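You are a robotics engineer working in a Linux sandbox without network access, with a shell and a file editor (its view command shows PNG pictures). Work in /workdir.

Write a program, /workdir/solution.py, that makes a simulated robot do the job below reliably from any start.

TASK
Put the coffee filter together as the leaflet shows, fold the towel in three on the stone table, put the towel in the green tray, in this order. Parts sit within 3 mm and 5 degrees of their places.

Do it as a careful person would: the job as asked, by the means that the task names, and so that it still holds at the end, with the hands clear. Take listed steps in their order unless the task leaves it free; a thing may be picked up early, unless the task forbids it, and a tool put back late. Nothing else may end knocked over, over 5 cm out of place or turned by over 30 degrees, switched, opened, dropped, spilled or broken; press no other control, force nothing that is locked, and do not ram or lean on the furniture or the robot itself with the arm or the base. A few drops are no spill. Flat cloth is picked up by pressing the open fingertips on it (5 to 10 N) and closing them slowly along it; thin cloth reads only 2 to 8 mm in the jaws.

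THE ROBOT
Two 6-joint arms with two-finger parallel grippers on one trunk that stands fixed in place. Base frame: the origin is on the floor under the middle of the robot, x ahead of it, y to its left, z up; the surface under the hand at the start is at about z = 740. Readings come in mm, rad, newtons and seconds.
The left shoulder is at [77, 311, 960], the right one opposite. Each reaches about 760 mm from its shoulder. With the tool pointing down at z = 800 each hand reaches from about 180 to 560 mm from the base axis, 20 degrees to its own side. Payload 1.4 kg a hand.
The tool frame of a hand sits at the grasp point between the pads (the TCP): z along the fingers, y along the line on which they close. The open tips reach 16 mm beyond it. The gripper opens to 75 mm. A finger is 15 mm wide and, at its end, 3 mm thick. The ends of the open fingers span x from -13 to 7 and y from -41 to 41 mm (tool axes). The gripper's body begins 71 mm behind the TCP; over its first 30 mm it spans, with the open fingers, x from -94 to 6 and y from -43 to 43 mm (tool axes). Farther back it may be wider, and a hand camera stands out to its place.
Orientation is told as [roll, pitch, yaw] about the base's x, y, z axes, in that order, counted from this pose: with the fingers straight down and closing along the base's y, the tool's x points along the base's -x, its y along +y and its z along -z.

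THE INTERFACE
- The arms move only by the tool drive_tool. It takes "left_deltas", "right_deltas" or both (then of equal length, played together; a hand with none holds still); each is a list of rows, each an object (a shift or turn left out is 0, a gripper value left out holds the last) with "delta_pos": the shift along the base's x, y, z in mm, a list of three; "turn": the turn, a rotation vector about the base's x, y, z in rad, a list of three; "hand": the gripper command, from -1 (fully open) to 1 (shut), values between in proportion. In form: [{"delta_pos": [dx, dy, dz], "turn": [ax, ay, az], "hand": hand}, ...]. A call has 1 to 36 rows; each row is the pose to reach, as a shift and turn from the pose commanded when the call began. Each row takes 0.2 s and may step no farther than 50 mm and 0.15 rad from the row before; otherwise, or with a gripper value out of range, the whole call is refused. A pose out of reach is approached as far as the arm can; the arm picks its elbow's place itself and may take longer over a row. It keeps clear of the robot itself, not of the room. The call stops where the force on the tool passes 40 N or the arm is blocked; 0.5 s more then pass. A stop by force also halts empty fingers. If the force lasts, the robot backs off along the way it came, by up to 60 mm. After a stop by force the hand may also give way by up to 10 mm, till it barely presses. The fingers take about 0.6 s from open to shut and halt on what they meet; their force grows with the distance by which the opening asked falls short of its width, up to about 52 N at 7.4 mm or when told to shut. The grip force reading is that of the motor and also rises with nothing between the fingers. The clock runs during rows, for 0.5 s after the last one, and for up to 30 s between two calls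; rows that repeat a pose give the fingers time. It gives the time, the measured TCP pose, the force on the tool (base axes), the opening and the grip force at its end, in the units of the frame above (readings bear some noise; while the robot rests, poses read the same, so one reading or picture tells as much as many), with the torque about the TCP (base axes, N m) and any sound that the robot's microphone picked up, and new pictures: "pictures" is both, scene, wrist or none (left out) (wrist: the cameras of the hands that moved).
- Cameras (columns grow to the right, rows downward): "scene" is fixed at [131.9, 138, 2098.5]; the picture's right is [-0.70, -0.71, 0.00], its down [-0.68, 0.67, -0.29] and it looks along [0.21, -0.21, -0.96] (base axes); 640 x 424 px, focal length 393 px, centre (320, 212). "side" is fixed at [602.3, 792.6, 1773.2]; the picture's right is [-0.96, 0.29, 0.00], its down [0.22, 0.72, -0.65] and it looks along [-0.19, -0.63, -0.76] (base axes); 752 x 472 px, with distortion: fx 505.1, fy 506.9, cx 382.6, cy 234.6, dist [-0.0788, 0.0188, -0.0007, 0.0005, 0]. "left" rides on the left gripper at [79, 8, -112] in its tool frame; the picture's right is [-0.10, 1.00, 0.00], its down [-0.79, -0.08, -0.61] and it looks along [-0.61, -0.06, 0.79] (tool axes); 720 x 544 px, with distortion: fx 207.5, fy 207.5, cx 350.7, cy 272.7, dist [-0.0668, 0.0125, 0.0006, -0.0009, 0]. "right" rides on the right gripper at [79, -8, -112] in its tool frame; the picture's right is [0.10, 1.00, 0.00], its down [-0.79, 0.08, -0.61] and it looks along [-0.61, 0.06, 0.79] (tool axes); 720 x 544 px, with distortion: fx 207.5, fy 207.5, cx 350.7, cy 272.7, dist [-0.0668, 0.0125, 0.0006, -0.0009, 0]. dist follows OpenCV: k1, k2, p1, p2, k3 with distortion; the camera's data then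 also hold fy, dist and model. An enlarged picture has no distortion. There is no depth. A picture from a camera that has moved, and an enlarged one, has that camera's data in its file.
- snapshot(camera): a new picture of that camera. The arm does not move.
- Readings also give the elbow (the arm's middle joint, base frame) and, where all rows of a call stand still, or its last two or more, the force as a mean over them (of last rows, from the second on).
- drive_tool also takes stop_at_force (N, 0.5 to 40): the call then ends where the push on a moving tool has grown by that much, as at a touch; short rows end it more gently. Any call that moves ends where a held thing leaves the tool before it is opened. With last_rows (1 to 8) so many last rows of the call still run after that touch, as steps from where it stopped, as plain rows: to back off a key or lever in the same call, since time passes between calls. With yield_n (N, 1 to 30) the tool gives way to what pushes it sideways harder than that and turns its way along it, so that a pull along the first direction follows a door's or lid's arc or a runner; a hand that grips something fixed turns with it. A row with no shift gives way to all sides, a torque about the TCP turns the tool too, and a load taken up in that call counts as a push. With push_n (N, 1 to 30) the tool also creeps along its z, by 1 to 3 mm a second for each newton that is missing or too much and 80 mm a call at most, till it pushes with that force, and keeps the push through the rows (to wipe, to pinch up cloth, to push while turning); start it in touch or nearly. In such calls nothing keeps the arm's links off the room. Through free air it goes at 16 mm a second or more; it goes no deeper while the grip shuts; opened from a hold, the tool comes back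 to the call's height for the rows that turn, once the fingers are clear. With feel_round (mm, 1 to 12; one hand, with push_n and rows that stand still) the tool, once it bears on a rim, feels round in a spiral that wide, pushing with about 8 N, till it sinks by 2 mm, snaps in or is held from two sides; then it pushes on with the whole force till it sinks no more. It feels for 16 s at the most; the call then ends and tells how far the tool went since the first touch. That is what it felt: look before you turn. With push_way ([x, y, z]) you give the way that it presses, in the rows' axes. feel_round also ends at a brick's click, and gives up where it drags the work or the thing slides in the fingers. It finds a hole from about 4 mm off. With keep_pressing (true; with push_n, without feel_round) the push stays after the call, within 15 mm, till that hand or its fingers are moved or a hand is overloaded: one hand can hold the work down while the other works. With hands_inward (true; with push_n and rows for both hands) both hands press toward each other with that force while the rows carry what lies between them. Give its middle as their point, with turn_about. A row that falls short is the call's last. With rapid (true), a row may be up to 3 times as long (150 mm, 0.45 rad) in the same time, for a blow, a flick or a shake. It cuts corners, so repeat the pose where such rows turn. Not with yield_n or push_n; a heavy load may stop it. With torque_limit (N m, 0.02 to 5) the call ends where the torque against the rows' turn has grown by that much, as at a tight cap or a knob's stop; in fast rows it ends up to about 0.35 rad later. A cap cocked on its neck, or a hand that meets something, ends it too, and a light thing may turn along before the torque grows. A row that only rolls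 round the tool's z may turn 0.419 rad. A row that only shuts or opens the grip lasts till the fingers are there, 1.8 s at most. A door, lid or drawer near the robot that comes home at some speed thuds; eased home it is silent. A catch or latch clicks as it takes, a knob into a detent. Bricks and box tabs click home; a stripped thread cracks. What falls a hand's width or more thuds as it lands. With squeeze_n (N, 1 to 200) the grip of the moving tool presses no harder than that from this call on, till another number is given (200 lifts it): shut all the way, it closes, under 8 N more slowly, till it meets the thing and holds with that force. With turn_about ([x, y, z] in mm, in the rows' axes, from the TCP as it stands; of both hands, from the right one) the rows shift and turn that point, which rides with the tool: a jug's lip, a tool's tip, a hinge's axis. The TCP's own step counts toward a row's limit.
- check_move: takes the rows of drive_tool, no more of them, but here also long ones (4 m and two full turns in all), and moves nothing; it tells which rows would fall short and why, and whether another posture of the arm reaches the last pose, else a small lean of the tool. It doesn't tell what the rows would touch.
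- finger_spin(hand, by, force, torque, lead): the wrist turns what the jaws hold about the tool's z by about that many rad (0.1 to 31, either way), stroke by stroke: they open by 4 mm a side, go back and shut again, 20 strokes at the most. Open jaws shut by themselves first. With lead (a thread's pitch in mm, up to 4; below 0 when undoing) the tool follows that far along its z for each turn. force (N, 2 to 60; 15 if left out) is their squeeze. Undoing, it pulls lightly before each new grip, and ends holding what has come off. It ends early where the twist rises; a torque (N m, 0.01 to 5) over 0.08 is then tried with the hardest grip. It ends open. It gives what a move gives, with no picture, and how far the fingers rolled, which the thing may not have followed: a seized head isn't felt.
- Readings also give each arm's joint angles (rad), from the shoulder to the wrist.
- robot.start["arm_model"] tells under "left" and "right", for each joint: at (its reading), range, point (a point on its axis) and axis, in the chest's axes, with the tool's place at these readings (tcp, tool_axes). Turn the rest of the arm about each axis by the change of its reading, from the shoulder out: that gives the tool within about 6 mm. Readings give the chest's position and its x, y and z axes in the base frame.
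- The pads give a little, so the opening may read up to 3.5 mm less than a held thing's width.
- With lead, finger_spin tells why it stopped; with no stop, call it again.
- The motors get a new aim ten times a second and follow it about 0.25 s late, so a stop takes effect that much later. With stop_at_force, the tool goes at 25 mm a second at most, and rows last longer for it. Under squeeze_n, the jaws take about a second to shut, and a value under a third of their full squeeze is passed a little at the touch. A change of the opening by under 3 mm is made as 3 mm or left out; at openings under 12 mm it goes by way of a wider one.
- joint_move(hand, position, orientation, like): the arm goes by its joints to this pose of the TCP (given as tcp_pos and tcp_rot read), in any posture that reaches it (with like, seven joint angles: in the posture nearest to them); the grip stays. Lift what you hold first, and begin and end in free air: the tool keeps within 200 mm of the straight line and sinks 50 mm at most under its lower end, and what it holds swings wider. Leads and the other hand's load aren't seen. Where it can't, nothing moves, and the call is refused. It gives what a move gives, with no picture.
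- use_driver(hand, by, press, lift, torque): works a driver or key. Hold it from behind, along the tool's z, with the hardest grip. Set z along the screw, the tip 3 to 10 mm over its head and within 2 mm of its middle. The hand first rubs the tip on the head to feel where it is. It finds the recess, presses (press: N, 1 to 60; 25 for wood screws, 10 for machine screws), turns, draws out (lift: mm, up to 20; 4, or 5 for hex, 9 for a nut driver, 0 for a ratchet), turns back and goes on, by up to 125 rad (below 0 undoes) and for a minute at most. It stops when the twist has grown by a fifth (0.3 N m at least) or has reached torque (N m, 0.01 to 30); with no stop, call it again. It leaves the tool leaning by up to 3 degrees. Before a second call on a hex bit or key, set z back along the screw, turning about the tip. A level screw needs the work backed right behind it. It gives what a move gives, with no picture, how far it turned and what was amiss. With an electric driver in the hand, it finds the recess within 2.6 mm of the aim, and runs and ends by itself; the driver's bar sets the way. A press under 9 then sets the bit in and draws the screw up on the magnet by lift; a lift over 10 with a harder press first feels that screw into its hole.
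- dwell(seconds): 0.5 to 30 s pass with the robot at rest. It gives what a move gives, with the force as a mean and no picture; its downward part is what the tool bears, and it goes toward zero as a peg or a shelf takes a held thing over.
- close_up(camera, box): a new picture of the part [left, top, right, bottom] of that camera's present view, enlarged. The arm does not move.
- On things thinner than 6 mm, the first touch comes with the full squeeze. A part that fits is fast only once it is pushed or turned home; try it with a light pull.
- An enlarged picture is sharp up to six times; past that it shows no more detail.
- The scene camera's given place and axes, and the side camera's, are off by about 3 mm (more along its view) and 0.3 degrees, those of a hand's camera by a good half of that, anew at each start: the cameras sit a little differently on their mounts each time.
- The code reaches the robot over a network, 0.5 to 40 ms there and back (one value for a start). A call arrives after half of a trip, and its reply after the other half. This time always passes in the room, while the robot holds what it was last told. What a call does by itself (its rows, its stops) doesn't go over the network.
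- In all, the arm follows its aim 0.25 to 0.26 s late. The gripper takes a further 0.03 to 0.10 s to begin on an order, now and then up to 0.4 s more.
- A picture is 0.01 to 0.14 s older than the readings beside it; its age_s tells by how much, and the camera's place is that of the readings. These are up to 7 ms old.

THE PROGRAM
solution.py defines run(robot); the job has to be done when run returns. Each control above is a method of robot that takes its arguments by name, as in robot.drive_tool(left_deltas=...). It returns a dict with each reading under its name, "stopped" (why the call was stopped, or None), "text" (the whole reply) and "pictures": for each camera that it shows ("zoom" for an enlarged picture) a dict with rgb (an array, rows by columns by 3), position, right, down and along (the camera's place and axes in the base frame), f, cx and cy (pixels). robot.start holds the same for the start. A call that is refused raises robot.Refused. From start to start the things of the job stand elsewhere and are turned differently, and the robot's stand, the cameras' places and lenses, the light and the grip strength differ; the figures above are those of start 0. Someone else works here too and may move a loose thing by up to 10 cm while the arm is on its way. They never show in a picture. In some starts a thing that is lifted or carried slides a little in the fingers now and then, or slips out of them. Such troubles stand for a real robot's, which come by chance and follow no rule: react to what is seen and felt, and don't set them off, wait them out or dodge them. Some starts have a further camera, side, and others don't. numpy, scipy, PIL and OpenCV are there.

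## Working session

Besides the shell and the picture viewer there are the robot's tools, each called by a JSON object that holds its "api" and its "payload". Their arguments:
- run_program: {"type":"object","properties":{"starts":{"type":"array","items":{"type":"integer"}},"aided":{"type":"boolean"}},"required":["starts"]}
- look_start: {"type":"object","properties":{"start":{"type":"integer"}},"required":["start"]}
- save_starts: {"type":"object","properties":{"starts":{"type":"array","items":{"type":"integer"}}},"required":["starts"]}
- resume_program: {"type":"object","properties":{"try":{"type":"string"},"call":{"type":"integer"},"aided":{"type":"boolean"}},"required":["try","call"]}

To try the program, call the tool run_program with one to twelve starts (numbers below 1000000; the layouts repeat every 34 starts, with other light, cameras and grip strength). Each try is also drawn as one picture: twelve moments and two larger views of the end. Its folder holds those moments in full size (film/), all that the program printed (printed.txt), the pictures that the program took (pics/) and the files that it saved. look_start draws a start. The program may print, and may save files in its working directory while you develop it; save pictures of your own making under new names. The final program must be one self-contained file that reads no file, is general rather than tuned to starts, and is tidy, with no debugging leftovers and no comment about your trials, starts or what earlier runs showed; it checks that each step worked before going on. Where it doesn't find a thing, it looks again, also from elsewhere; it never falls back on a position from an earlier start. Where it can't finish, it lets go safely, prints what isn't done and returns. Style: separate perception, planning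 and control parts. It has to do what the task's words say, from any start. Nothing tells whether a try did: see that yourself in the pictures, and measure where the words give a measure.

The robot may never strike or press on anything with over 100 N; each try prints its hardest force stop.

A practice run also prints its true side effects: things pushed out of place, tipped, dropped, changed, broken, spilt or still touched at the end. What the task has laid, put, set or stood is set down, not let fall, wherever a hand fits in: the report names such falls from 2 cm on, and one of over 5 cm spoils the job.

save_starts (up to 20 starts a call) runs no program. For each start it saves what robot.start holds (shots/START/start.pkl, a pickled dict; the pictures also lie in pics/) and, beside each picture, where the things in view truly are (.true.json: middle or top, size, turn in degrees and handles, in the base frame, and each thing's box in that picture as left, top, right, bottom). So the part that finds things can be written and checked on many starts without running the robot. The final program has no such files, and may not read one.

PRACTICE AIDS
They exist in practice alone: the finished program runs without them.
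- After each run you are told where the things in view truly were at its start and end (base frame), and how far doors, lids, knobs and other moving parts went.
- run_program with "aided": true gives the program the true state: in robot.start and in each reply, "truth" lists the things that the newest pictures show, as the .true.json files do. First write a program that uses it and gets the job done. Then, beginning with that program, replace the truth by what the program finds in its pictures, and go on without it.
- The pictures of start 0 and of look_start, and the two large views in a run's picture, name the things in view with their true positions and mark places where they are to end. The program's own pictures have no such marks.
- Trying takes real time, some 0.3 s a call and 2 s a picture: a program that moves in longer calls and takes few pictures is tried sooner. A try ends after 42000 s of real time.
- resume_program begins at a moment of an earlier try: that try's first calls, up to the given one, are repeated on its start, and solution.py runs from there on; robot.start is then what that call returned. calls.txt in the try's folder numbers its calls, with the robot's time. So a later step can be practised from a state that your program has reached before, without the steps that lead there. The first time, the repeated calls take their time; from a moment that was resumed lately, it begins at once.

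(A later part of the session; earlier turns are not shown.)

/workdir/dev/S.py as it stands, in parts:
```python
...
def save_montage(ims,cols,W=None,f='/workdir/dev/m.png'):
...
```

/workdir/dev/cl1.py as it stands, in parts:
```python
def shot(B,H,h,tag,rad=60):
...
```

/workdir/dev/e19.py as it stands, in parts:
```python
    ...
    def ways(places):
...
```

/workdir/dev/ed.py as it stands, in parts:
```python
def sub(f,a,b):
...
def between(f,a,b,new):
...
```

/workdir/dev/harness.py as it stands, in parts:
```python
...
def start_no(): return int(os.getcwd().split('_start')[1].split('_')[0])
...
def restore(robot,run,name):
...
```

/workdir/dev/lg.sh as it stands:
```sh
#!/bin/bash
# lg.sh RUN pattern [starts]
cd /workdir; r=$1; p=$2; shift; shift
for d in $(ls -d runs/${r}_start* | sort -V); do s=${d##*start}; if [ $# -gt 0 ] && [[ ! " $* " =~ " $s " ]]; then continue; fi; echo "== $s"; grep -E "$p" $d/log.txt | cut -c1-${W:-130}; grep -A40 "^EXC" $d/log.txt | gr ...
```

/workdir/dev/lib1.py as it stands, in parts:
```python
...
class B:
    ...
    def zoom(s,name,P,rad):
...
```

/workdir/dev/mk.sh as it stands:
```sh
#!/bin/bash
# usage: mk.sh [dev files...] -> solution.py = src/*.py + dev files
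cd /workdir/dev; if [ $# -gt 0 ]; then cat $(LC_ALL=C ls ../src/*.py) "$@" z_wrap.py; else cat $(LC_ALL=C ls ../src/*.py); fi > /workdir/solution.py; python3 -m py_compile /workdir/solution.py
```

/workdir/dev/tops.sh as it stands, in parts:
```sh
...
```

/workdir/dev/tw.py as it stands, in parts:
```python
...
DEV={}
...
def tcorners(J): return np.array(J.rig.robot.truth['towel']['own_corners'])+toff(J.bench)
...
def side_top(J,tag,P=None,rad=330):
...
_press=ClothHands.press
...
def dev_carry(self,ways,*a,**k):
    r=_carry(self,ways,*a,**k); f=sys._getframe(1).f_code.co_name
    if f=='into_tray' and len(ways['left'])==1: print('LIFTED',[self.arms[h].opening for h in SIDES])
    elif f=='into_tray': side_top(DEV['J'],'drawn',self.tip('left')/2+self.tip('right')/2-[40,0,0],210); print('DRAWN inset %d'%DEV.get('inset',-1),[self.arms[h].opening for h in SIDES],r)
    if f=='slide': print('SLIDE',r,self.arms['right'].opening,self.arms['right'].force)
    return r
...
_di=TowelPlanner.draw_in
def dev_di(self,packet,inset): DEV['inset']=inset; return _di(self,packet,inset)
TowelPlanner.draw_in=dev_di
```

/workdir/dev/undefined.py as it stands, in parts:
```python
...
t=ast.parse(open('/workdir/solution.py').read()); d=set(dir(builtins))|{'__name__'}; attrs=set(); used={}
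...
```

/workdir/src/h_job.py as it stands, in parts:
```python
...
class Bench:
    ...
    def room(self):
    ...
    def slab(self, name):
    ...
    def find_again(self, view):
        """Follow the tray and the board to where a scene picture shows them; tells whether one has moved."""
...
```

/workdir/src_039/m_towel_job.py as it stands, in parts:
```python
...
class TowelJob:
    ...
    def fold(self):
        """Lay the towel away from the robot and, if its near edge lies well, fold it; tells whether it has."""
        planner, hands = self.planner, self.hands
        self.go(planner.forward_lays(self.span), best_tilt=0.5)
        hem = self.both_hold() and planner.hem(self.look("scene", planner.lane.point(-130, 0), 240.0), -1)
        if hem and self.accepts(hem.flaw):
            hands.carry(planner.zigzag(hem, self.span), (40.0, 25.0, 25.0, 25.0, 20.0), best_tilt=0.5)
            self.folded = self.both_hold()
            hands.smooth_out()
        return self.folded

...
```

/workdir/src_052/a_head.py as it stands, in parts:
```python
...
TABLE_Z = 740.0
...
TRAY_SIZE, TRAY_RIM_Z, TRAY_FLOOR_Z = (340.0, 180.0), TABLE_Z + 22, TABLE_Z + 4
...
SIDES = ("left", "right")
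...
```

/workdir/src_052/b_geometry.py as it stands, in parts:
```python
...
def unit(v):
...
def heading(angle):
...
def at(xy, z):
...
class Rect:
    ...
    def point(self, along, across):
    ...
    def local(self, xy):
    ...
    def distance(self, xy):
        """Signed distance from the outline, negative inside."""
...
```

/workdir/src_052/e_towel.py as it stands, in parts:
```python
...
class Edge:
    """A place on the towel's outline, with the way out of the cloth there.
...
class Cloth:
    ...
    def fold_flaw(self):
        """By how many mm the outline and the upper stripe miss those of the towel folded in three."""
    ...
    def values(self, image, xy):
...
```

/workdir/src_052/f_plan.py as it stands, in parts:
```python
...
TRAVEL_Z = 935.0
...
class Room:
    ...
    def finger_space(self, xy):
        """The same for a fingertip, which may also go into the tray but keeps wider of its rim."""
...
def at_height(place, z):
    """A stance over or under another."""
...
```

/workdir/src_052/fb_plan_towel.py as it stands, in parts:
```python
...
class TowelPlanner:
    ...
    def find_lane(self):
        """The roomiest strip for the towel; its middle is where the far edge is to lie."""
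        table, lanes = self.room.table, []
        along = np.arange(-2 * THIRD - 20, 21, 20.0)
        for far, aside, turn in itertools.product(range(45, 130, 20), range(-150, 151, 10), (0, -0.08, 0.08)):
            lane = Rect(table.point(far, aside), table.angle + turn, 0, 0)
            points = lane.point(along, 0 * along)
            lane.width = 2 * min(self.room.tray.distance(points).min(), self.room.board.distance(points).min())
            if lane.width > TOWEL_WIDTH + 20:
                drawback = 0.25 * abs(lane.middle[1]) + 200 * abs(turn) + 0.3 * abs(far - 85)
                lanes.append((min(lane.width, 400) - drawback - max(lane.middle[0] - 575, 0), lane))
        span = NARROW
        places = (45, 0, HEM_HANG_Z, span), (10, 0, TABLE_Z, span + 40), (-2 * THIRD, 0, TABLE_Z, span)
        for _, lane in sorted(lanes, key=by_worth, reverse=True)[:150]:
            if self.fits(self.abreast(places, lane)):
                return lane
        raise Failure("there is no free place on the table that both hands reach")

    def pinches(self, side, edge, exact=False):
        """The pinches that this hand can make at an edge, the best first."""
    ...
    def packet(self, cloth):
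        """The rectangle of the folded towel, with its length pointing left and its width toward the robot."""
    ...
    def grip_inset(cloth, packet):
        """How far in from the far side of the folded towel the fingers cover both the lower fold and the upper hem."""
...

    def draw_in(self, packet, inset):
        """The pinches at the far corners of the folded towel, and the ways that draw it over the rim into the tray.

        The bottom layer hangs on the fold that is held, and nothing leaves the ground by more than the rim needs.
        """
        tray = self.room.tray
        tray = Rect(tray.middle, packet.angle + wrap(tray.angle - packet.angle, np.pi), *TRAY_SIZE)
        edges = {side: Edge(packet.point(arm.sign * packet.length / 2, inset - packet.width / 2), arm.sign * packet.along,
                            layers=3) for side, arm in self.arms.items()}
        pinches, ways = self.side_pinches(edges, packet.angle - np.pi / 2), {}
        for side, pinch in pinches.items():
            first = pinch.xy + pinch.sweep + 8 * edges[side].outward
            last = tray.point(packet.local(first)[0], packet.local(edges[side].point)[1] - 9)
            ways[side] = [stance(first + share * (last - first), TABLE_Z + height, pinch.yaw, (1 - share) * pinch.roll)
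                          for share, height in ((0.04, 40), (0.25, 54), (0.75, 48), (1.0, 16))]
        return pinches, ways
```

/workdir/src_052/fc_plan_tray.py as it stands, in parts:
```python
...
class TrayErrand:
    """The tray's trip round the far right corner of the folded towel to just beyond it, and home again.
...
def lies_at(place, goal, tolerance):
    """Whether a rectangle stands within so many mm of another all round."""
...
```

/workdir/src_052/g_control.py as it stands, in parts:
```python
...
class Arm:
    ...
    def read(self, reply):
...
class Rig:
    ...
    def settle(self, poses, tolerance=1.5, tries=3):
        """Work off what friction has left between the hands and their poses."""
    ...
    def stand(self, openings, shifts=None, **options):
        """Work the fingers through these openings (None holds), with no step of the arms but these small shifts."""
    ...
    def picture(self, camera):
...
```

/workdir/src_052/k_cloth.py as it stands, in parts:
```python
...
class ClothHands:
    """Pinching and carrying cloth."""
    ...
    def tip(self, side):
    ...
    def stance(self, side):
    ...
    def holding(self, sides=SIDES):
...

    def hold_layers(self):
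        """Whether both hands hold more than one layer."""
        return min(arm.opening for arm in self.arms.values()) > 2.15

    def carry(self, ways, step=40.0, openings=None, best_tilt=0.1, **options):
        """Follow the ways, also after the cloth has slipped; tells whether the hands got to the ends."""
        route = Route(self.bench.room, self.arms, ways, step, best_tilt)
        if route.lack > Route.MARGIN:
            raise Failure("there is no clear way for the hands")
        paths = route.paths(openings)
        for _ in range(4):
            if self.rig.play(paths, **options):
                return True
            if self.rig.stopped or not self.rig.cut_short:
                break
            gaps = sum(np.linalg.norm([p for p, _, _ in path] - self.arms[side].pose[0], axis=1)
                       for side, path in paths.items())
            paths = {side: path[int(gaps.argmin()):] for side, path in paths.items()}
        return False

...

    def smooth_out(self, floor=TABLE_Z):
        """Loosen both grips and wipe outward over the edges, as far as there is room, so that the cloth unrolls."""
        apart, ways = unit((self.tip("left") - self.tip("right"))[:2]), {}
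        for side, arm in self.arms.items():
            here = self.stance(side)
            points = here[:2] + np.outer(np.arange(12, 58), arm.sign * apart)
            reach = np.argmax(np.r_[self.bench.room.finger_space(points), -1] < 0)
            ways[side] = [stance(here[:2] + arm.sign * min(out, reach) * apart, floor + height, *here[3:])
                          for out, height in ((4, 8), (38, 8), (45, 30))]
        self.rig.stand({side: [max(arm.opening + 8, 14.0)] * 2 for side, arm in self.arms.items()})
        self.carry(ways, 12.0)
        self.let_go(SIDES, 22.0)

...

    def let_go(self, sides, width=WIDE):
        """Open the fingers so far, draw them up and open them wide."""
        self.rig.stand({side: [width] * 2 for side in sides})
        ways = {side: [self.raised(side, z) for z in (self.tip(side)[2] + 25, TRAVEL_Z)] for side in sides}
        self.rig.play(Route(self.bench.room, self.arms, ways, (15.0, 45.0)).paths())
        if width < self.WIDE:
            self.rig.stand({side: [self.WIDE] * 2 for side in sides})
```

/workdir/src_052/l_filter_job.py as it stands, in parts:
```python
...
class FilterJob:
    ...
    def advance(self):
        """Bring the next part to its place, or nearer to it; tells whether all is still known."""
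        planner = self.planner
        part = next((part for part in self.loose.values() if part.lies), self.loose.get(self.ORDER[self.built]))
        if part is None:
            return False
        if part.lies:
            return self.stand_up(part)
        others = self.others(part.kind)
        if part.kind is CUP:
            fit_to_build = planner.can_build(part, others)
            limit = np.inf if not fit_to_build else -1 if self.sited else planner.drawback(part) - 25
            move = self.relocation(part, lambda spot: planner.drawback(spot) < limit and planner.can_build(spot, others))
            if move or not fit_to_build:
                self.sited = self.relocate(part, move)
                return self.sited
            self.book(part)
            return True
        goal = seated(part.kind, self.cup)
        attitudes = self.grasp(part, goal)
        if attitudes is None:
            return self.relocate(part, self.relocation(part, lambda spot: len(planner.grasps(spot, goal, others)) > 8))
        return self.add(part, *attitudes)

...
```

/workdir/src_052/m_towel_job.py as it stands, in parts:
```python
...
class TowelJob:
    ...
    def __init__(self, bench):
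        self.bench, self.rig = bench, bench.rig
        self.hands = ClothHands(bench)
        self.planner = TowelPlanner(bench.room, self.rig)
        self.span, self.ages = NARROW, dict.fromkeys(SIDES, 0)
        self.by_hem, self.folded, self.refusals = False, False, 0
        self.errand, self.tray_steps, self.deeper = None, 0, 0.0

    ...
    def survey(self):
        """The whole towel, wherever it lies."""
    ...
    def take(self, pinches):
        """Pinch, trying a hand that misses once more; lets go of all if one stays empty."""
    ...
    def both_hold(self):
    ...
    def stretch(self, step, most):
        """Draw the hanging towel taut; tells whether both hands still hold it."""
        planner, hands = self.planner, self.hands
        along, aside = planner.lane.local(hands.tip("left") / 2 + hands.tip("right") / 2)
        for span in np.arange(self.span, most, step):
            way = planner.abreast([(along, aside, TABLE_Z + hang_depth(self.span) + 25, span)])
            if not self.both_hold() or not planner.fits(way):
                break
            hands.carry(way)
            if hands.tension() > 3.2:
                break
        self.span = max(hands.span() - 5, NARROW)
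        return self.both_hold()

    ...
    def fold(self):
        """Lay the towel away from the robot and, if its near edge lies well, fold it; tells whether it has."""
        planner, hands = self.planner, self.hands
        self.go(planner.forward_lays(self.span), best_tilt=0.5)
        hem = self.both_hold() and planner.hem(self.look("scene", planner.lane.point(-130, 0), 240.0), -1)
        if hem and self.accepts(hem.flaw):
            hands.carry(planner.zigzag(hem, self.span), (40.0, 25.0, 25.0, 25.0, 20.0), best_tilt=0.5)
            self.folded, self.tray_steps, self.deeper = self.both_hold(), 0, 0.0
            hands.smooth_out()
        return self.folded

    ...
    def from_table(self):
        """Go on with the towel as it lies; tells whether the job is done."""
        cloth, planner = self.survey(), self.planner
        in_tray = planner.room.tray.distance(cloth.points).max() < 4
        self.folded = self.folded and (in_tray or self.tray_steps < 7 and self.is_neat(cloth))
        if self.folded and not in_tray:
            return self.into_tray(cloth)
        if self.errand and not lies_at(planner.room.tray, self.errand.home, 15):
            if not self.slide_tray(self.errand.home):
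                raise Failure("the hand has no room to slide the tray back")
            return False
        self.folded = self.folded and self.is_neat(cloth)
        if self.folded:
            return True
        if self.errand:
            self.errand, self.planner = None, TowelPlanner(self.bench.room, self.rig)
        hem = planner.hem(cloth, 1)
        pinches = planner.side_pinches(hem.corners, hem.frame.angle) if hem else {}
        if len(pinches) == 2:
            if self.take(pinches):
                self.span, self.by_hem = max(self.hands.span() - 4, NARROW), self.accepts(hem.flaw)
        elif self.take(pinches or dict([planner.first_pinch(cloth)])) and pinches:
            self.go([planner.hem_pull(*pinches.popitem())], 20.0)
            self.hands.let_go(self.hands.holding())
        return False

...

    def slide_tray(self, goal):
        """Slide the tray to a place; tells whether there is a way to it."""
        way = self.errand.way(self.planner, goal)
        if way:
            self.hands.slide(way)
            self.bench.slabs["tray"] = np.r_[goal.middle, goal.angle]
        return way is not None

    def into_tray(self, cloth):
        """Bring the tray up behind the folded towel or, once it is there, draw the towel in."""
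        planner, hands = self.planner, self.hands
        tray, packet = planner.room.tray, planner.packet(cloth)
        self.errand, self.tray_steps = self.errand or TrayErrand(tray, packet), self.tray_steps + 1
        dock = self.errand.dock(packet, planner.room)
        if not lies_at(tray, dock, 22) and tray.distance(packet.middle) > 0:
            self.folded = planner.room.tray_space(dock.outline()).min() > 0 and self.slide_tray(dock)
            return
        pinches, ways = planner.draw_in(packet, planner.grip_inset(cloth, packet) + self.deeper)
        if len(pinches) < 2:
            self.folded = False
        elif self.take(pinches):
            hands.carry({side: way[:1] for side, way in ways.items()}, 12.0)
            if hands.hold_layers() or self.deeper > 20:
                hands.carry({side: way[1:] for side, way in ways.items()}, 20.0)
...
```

```bash
cd /workdir/dev; cat > /tmp/p.py <<'E'
from ed import *
between('k_cloth.py','    def smooth_out(','    def let_go(','''    def wipe(self, side, outward, floor, places):
        """Loosen a grip and go through places (outward, height), as far out as there is room."""
        here = self.stance(side)
        space = self.bench.room.finger_space(here[:2] + np.outer(np.arange(12, 58), outward))
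        reach = np.argmax(np.r_[space, -1] < 0)
        self.rig.stand({side: [max(self.arms[side].opening + 8, 14.0)] * 2})
        self.carry({side: [stance(here[:2] + min(out, reach) * outward, floor + height, *here[3:])
                           for out, height in places]}, 14.0)

    def smooth_out(self, floor=TABLE_Z):
        """Let go of the cloth's side edges and unroll them, each while the other hand holds the cloth in place."""
        leftward, stroke = unit((self.tip("left") - self.tip("right"))[:2]), [(4, 7), (38, 7), (45, 38)]
        self.wipe("left", leftward, floor, stroke + [(-8, 42), (-8, 10)])
        self.rig.stand({"left": [None] * 4}, push_n=4.0, push_way=[0, 0, -1], keep_pressing=True)
        self.wipe("right", -leftward, floor, stroke)
        self.let_go(SIDES, 22.0)

    def slide(self, way):
        """Take the tray by its rim with the right hand and slide it along a way; tells whether it came along."""
        arm, width = self.arms["right"], 20.0
        self.carry({"right": [at_height(way[0], z) for z in (TRAVEL_Z, TRAY_RIM_Z + 12)]}, (45.0, 35.0), {"right": width})
        self.rig.settle({"right": arm.aim}, 1.5, 2)
        try:
            if not self.carry({"right": way[:1]}, 10.0, stop_at_force=14.0):
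                return False
            self.rig.stand({"right": [0.0] * 2}, squeeze_n=35.0)
            lifted = [at_height(place, place[2] + 2) for place in way]
            return bool(self.holding(["right"]) and self.carry({"right": lifted}, 25.0) and self.holding(["right"]))
        finally:
            self.let_go(["right"], width)

''')
between('m_towel_job.py','    def slide_tray(','    def into_tray(','''    def slide_tray(self, goal):
        """Slide the tray to a place, or look for it if it stays behind; tells whether there is a way to that place."""
        way = self.errand.way(self.planner, goal)
        if way and self.hands.slide(way):
            self.bench.slabs["tray"] = np.r_[goal.middle, goal.angle]
        elif way:
            self.bench.find_again(self.rig.picture("right"))
        return way is not None

''')
sub('m_towel_job.py','''        self.errand, self.tray_steps = self.errand or TrayErrand(tray, packet), self.tray_steps + 1
''','''        if not self.errand:
            self.home = self.home if lies_at(tray, self.home, 25) else tray
            self.errand = TrayErrand(self.home, packet)
        self.tray_steps += 1
''')
sub('m_towel_job.py','self.errand, self.tray_steps, self.deeper = None, 0, 0.0','self.home, self.errand, self.tray_steps, self.deeper = bench.slab("tray"), None, 0, 0.0')
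sub('m_towel_job.py','cloth.points).max() < 4','cloth.points).max() < 8')
sub('fb_plan_towel.py','2 * min(self.room.tray.distance(points).min(), self.room.board.distance(points).min())','2 * min(self.room.tray.distance(points).min() + 12, self.room.board.distance(points).min() - 12)')
E
PYTHONPATH=.:$PYTHONPATH python3 /tmp/p.py
cat > e34.py <<'E'
def wake(robot,run,name):
    J=restore(robot,run,name); rig=J.rig
    for a in rig.arms.values(): a.read(robot.start); a.aim=a.pose; a.unsure=True
    rig.still=False; DEV['J']=J; return J
CK={161:376,165:413,167:644,162:368,163:371}
_wp=ClothHands.wipe
def dev_wp(self,side,*a):
    J=DEV['J']; t=J.planner.lane; f=lambda:np.c_[t.local(tcorners(J)),tcorners(J)[:,2]-740].astype(int).tolist()
    if side=='left': self.rig.picture('scene'); print('WP before',f())
    else: print('WP press',self.tip('left')[2]-740,self.arms['left'].force)
    _wp(self,side,*a); self.rig.picture('scene'); print('WP',side,f(),t.local(self.tip(side)),self.tip('left')[2]-740,self.arms['left'].force)
    side_top(J,'wp '+side,self.tip('left')/2+self.tip('right')/2-[40,0,0],210)
ClothHands.wipe=dev_wp
def run(robot):
    J=wake(robot,'052','f_%d'%CK[start_no()]); J.home=J.errand.home; DEV['limit']=1e9
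    J.from_table(); c=J.survey(); c.fold_flaw()
E
./mk.sh harness.py cl0.py cl1.py fl.py tw.py e34.py; python3 undefined.py; tail -3 ../runs/052_start161/calls.txt; grep -n "CHECKPOINT f_376" ../runs/052_start161/log.txt; sed -n '374,379p' ../runs/052_start161/calls.txt | cut -c1-150
```

```text
name draw_cloth 3009
attrs {'co_name': 3096, 'ModuleType': 2874, 'f_code': 3096, 'mid': 2909, 'snapshot': 2950, 'dwell': 1699, 'drive_tool': 1755, 'format_exc': 3126, 'check_move': 1825, 'extract_tb': 3055}
418 494.5 s close_up
419 494.5 s close_up
420 496.7 s drive_tool
291:CHECKPOINT f_376 376
374 427.3 s dwell
375 427.4 s snapshot
376 428.1 s drive_tool
377 429.1 s dwell
378 429.1 s snapshot
379 430.0 s close_up
```

{"api": "resume_program", "payload": {"try": "052_start161", "call": 376, "aided": true}}

```text
start 161: the program ran to its end; ended at 470 s after 35 calls; force stops 0; side effects: towel tray was pushed out of place; picture: runs/053_start161/film.png
truly, at the start (base frame, mm): plain filter cup middle [517.0, 305.0, 777.0], turned -135.0 degrees; pierced filter chamber middle [271.0, 292.0, 779.0], turned 89.0 degrees; filter plunger middle [323.0, 214.0, 773.0], turned -86.0 degrees; filter lid middle [416.0, 193.0, 761.0], turned 110.0 degrees; towel middle [495.0, -51.0, 763.0], its own corners [[541.0, -51.0, 741.0], [520.0, -154.0, 741.0], [538.0, -134.0, 766.0], [507.0, 54.0, 741.0]], 22% lying open; stone table top [595.0, -50.0, 740.0], turned -90.0 degrees; towel tray top [404.0, -402.0, 744.0], turned -77.0 degrees; coffee filter board middle [397.0, 235.0, 744.0], turned -80.0 degrees; green tray middle [404.0, -402.0, 751.0], turned -77.0 degrees
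truly, at the end (base frame, mm): plain filter cup middle [475.0, 277.0, 777.0], turned -137.0 degrees; pierced filter chamber middle [474.0, 278.0, 833.0], turned 40.0 degrees; filter plunger middle [473.0, 278.0, 831.0], turned -70.0 degrees; filter lid middle [475.0, 277.0, 873.0], turned 123.0 degrees; towel middle [546.0, -73.0, 751.0], its own corners [[535.0, 71.0, 780.0], [416.0, -148.0, 743.0], [622.0, -231.0, 752.0], [607.0, 20.0, 767.0]], 41% lying open; stone table top [595.0, -50.0, 740.0], turned -90.0 degrees; towel tray top [544.0, -97.0, 744.0], turned 1.0 degrees; coffee filter board middle [397.0, 235.0, 744.0], turned -80.0 degrees
```

```bash
cd /workdir/dev; cut -c1-260 ../runs/053_start161/log.txt; ./tops.sh 053 3 440 161
```

```text
#377 t=429/1 l[1] [185.7, 319.7, 1031.4] F[0.6, -0.3, 0.3] op 45.2 
CHECKPOINT f_377 377
LOOK #380 survF [[-251, 97, 1], [-258, -183, 4], [-128, -184, 20], [-143, 80, 5]] [110, 282, 130, 266] 0.36 760.0 hems [(291, 2, 1, 5)] 
PACKET #380 t429 flaw 6 true [ 8  3  4 16] hems 282 266 292 x 132 out 157 at [ -2 180] z 20
#381 t=435/8 l[17] [405.0, 27.7, 769.8] F[-0.5, 0.4, 2.0] op 50.3 r[17] [409.7, -229.2, 763.1] F[-0.6, 0.1, 2.5] op 49.7 
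#382 t=436/10 l[1] [410.7, 26.5, 769.8] F[-3.8, 1.9, 1.5] op 50.3 r[1] [409.2, -231.2, 762.7] F[3.7, 1.0, -1.4] op 49.7 
#383 t=441/36 l[16] [411.9, 1.9, 761.4] F[-2.1, 3.0, 6.0] op 8.7 r[16] [409.9, -209.9, 757.1] F[-2.8, -3.2, 8.4] op 14.1 {'push_n': 7.0, 'push_way': [0, 0, -1], 'squeeze_n': 15.0}
STIFF {'left': 8.7, 'right': 14.1}
#384 t=442/40 l[2] [413.2, -0.6, 761.3] F[-2.1, 3.3, 8.6] op 7.0 r[2] [410.0, -207.4, 757.0] F[-2.1, -1.4, 7.6] op 11.5 {'push_n': 7.0, 'push_way': [0, 0, -1], 'squeeze_n': 32.0}
PINCH #384 left tip V- b55 w50 op 7.0 tilt 0.26 err [ 4.  -3.7 -1.4]
PINCH #384 right tip V- b55 w50 op 11.5 tilt 0.25 err [ 1.7 -0.4  0.7]
#385 t=444/46 l[4] [417.1, 15.6, 798.0] F[2.9, -2.1, -1.7] op 6.9 r[4] [414.6, -215.6, 791.5] F[1.0, -0.1, -2.2] op 10.4 
LIFTED [6.9, 10.4]
#386 t=446/59 l[11] [593.6, 17.7, 779.3] F[-3.7, 2.1, 0.9] op 6.9 r[11] [601.0, -203.3, 775.0] F[-6.6, -1.4, 0.8] op 10.4 
DRAWN inset 19 [6.9, 10.4] True
WP before [[-26, 128, 34], [-147, -103, 2], [62, -159, 45], [37, 66, 34]]
#391 t=448/69 l[2] [594.2, 18.8, 778.4] F[-4.5, 1.9, 0.2] op 14.8 
#392 t=452/87 l[13] [590.2, 5.0, 774.3] F[0.3, 0.2, 1.4] op 14.8 
WP left [[-18, 130, 43], [-136, -95, 1], [64, -154, 45], [33, 53, 29]] [47.2 57.7] 16.04560818739253 [-0.1  0.   3.5]
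#396 t=454/102 l[4] [592.9, 4.6, 765.0] F[-5.3, 3.9, 4.8] op 14.8 {'push_n': 4.0, 'push_way': [0, 0, -1], 'keep_pressing': True}
WP press 6.563212854155381 [-5.3  3.9  4.8]
#397 t=455/109 r[2] [605.3, -201.5, 775.5] F[-6.6, -0.8, 0.6] op 18.3 
#398 t=457/120 r[7] [598.2, -240.7, 803.2] F[0.1, 1.1, -1.1] op 18.3 
WP right [[-10, 126, 40], [-137, -93, 4], [67, -180, 12], [38, 53, 23]] [  49.  -189.4] 5.620589100782013 [-4.8  2.7  4.7]
#402 t=459/133 l[2] [595.3, 3.0, 764.6] F[-6.3, 4.2, 4.9] op 21.8 r[2] [598.5, -240.4, 808.8] F[-7.6, 0.3, 0.7] op 22.3 
#403 t=462/143 l[7] [589.2, 4.4, 948.3] F[6.3, -4.3, 0.8] op 21.8 r[7] [589.9, -241.4, 946.9] F[6.9, 1.1, 2.4] op 22.3 
#404 t=463/144 l[2] [589.4, 4.9, 948.1] F[4.2, -2.2, 0.0] op 44.9 r[2] [590.4, -241.8, 946.9] F[-4.6, 0.1, -1.1] op 45.4 
WIPE #406 into_tray [6.9, 10.4] span 223 hem before 227 after 251 z [12 27]
#407 t=468/147 l[13] [183.9, 327.9, 1040.3] F[-0.8, -0.7, -1.7] op 44.9 r[13] [182.1, -331.3, 1024.9] F[0.1, 0.8, 1.0] op 45.4 
#408 t=468/148 l[1] [180.0, 325.9, 1039.5] F[-0.1, -1.0, -1.1] op 44.9 
CHECKPOINT f_408 408
LOOK #411 survF [[-13, 123, 40], [-136, -93, 3], [68, -180, 12], [57, 71, 27]] [89, 251, 222, 251] 0.41 784.0 hems [(267, 2, 14, 0), (295, 2, 39, 2)] 
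PACKET #411 t469 flaw 86 true [16 52 53 44] hems 251 251 283 x 214 out 27 at [ 23 -22] z 40
```

View /workdir/dev/m.png

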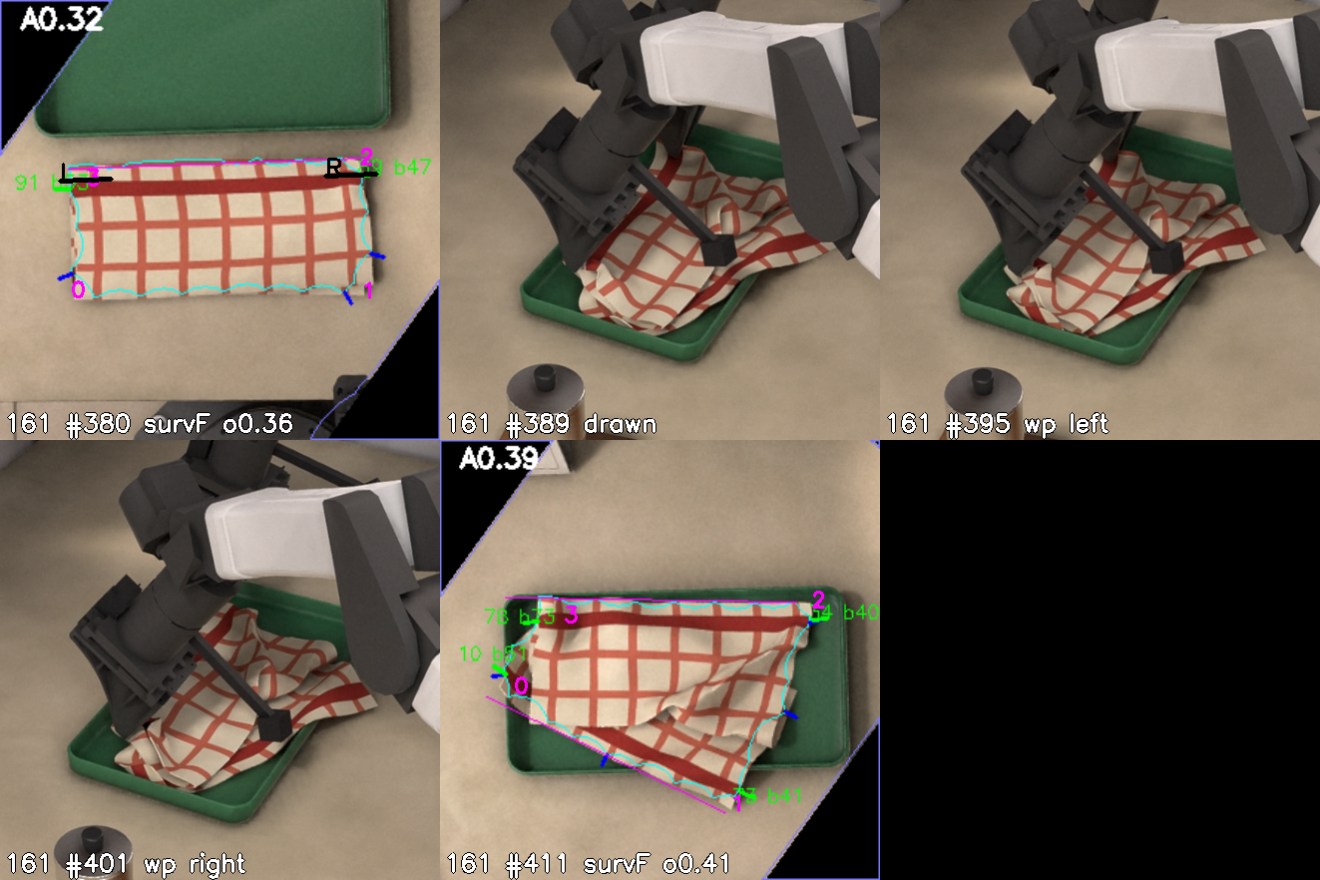

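```bash
cd /workdir/dev; grep -h -A3 "PINCH #38[34]" ../runs/052_start161/log.txt | cut -c1-200; sed -i 's/J.home=J.errand.home;/J.home=J.errand.home; J.deeper=float(open("\/workdir\/dev\/var.txt").read());/' e34.py; echo 3 > var.txt; ./mk.sh harness.py cl0.py cl1.py fl.py tw.py e34.py
```

```text
PINCH #383 left tip V- b55 w50 op 3.2 tilt 0.28 err [-3.  -7.7  2.7]
PINCH #383 right tip V- b55 w50 op 4.1 tilt 0.27 err [3.3 3.2 1. ]
#384 t=443/951 l[4] [420.9, 14.7, 798.2] F[-0.2, -2.1, -1.3] op 3.5 r[4] [415.6, -215.6, 790.9] F[0.1, 2.0, -2.8] op 3.4 
LIFTED [3.5, 3.4]
#385 t=446/970 l[11] [594.7, 20.3, 776.3] F[-4.8, 2.1, 0.7] op 3.4 r[11] [596.3, -203.2, 775.7] F[-5.3, 0.2, 0.7] op 3.4 
```

{"api": "resume_program", "payload": {"try": "052_start161", "call": 376, "aided": true}}

```text
start 161: the program ran to its end; ended at 476 s after 35 calls; force stops 0; side effects: towel tray was pushed out of place; picture: runs/054_start161/film.png
truly, at the start (base frame, mm): plain filter cup middle [517.0, 305.0, 777.0], turned -135.0 degrees; pierced filter chamber middle [271.0, 292.0, 779.0], turned 89.0 degrees; filter plunger middle [323.0, 214.0, 773.0], turned -86.0 degrees; filter lid middle [416.0, 193.0, 761.0], turned 110.0 degrees; towel middle [495.0, -51.0, 763.0], its own corners [[541.0, -51.0, 741.0], [520.0, -154.0, 741.0], [538.0, -134.0, 766.0], [507.0, 54.0, 741.0]], 22% lying open; stone table top [595.0, -50.0, 740.0], turned -90.0 degrees; towel tray top [404.0, -402.0, 744.0], turned -77.0 degrees; coffee filter board middle [397.0, 235.0, 744.0], turned -80.0 degrees; green tray middle [404.0, -402.0, 751.0], turned -77.0 degrees
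truly, at the end (base frame, mm): plain filter cup middle [475.0, 277.0, 777.0], turned -137.0 degrees; pierced filter chamber middle [474.0, 278.0, 833.0], turned 40.0 degrees; filter lid middle [475.0, 277.0, 873.0], turned 123.0 degrees; towel middle [530.0, -75.0, 751.0], its own corners [[515.0, 73.0, 777.0], [386.0, -146.0, 746.0], [617.0, -231.0, 759.0], [608.0, 25.0, 749.0]], 45% lying open; stone table top [595.0, -50.0, 740.0], turned -90.0 degrees; towel tray top [544.0, -97.0, 744.0], turned 1.0 degrees; coffee filter board middle [397.0, 235.0, 744.0], turned -80.0 degrees
```

```bash
cd /workdir/dev; W=200 ./lg.sh 054 '^(PINCH|STIFF|LIFTED|WP|WIPE|PACKET)'; ./tops.sh 054 3 440 161
```

```text
== 161
PACKET #380 t429 flaw 6 true [ 8  3  4 16] hems 282 266 292 x 131 out 156 at [ -2 179] z 20
STIFF {'left': 3.4, 'right': 14.6}
PINCH #384 left tip V- b55 w50 op 3.5 tilt 0.27 err [ 0.5 -7.8  1.1]
PINCH #384 right tip V- b55 w50 op 12.5 tilt 0.24 err [ 2.3 -1.1  0.4]
LIFTED [3.5, 11.6]
WP before [[-37, 128, 33], [-169, -91, 9], [61, -158, 43], [46, 68, 18]]
WP left [[-43, 127, 34], [-169, -91, 9], [62, -158, 43], [50, 76, 9]] [42.7 60.9] 12.287546150470462 [-4.4  2.8  2.8]
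WP press 6.41114574971823 [-0.4  0.2  4.4]
WP right [[-34, 127, 35], [-168, -90, 7], [60, -181, 18], [57, 74, 7]] [  51.1 -186.8] 6.550624221395424 [ 0.5 -0.8  5. ]
WIPE #406 into_tray [3.4, 11.6] span 222 hem before 229 after 256 z [19  9]
PACKET #411 t475 flaw 107 true [10 61 64 32] hems 256 256 286 x 235 out 56 at [ 11 -13] z 37
```

View /workdir/dev/m.png

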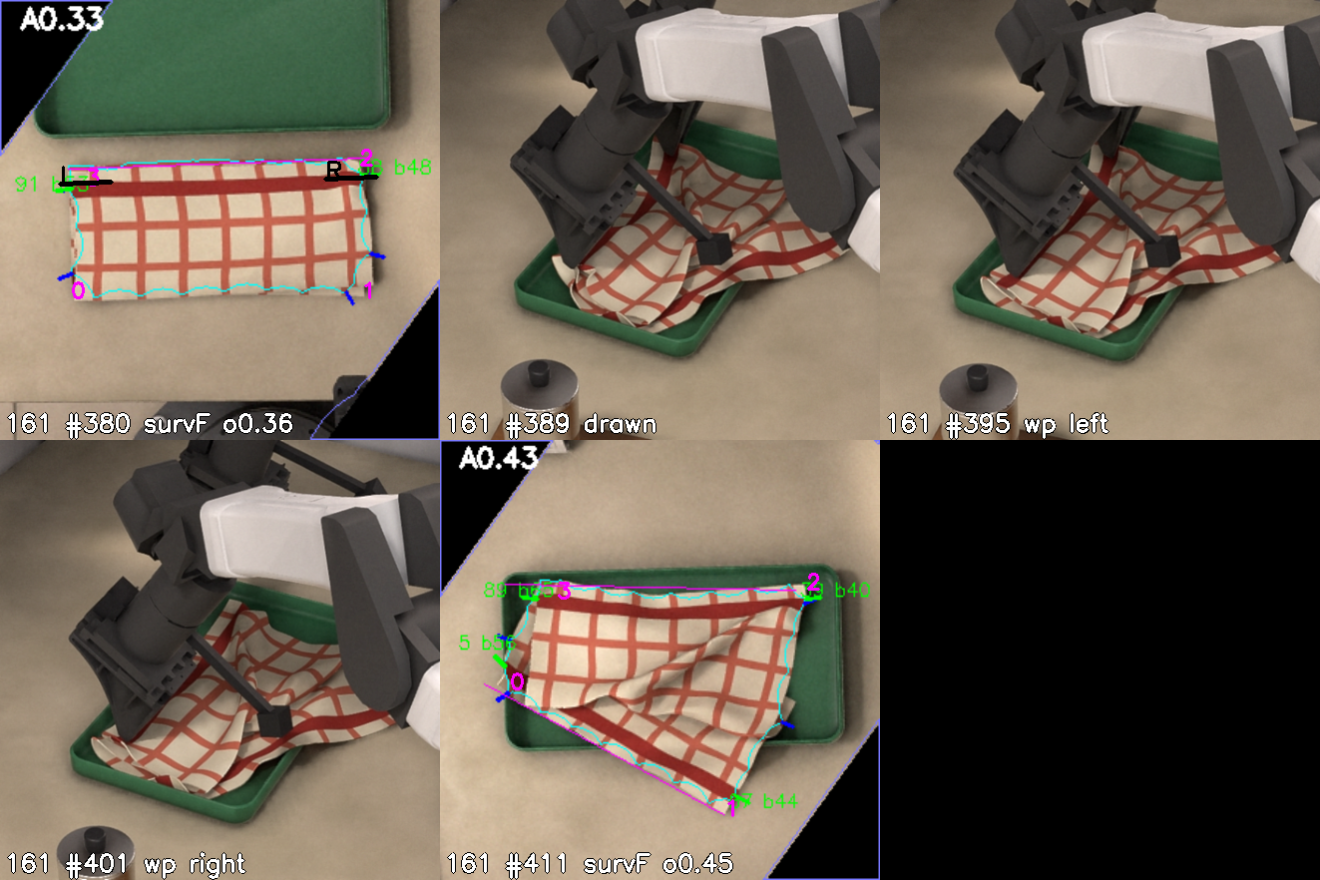

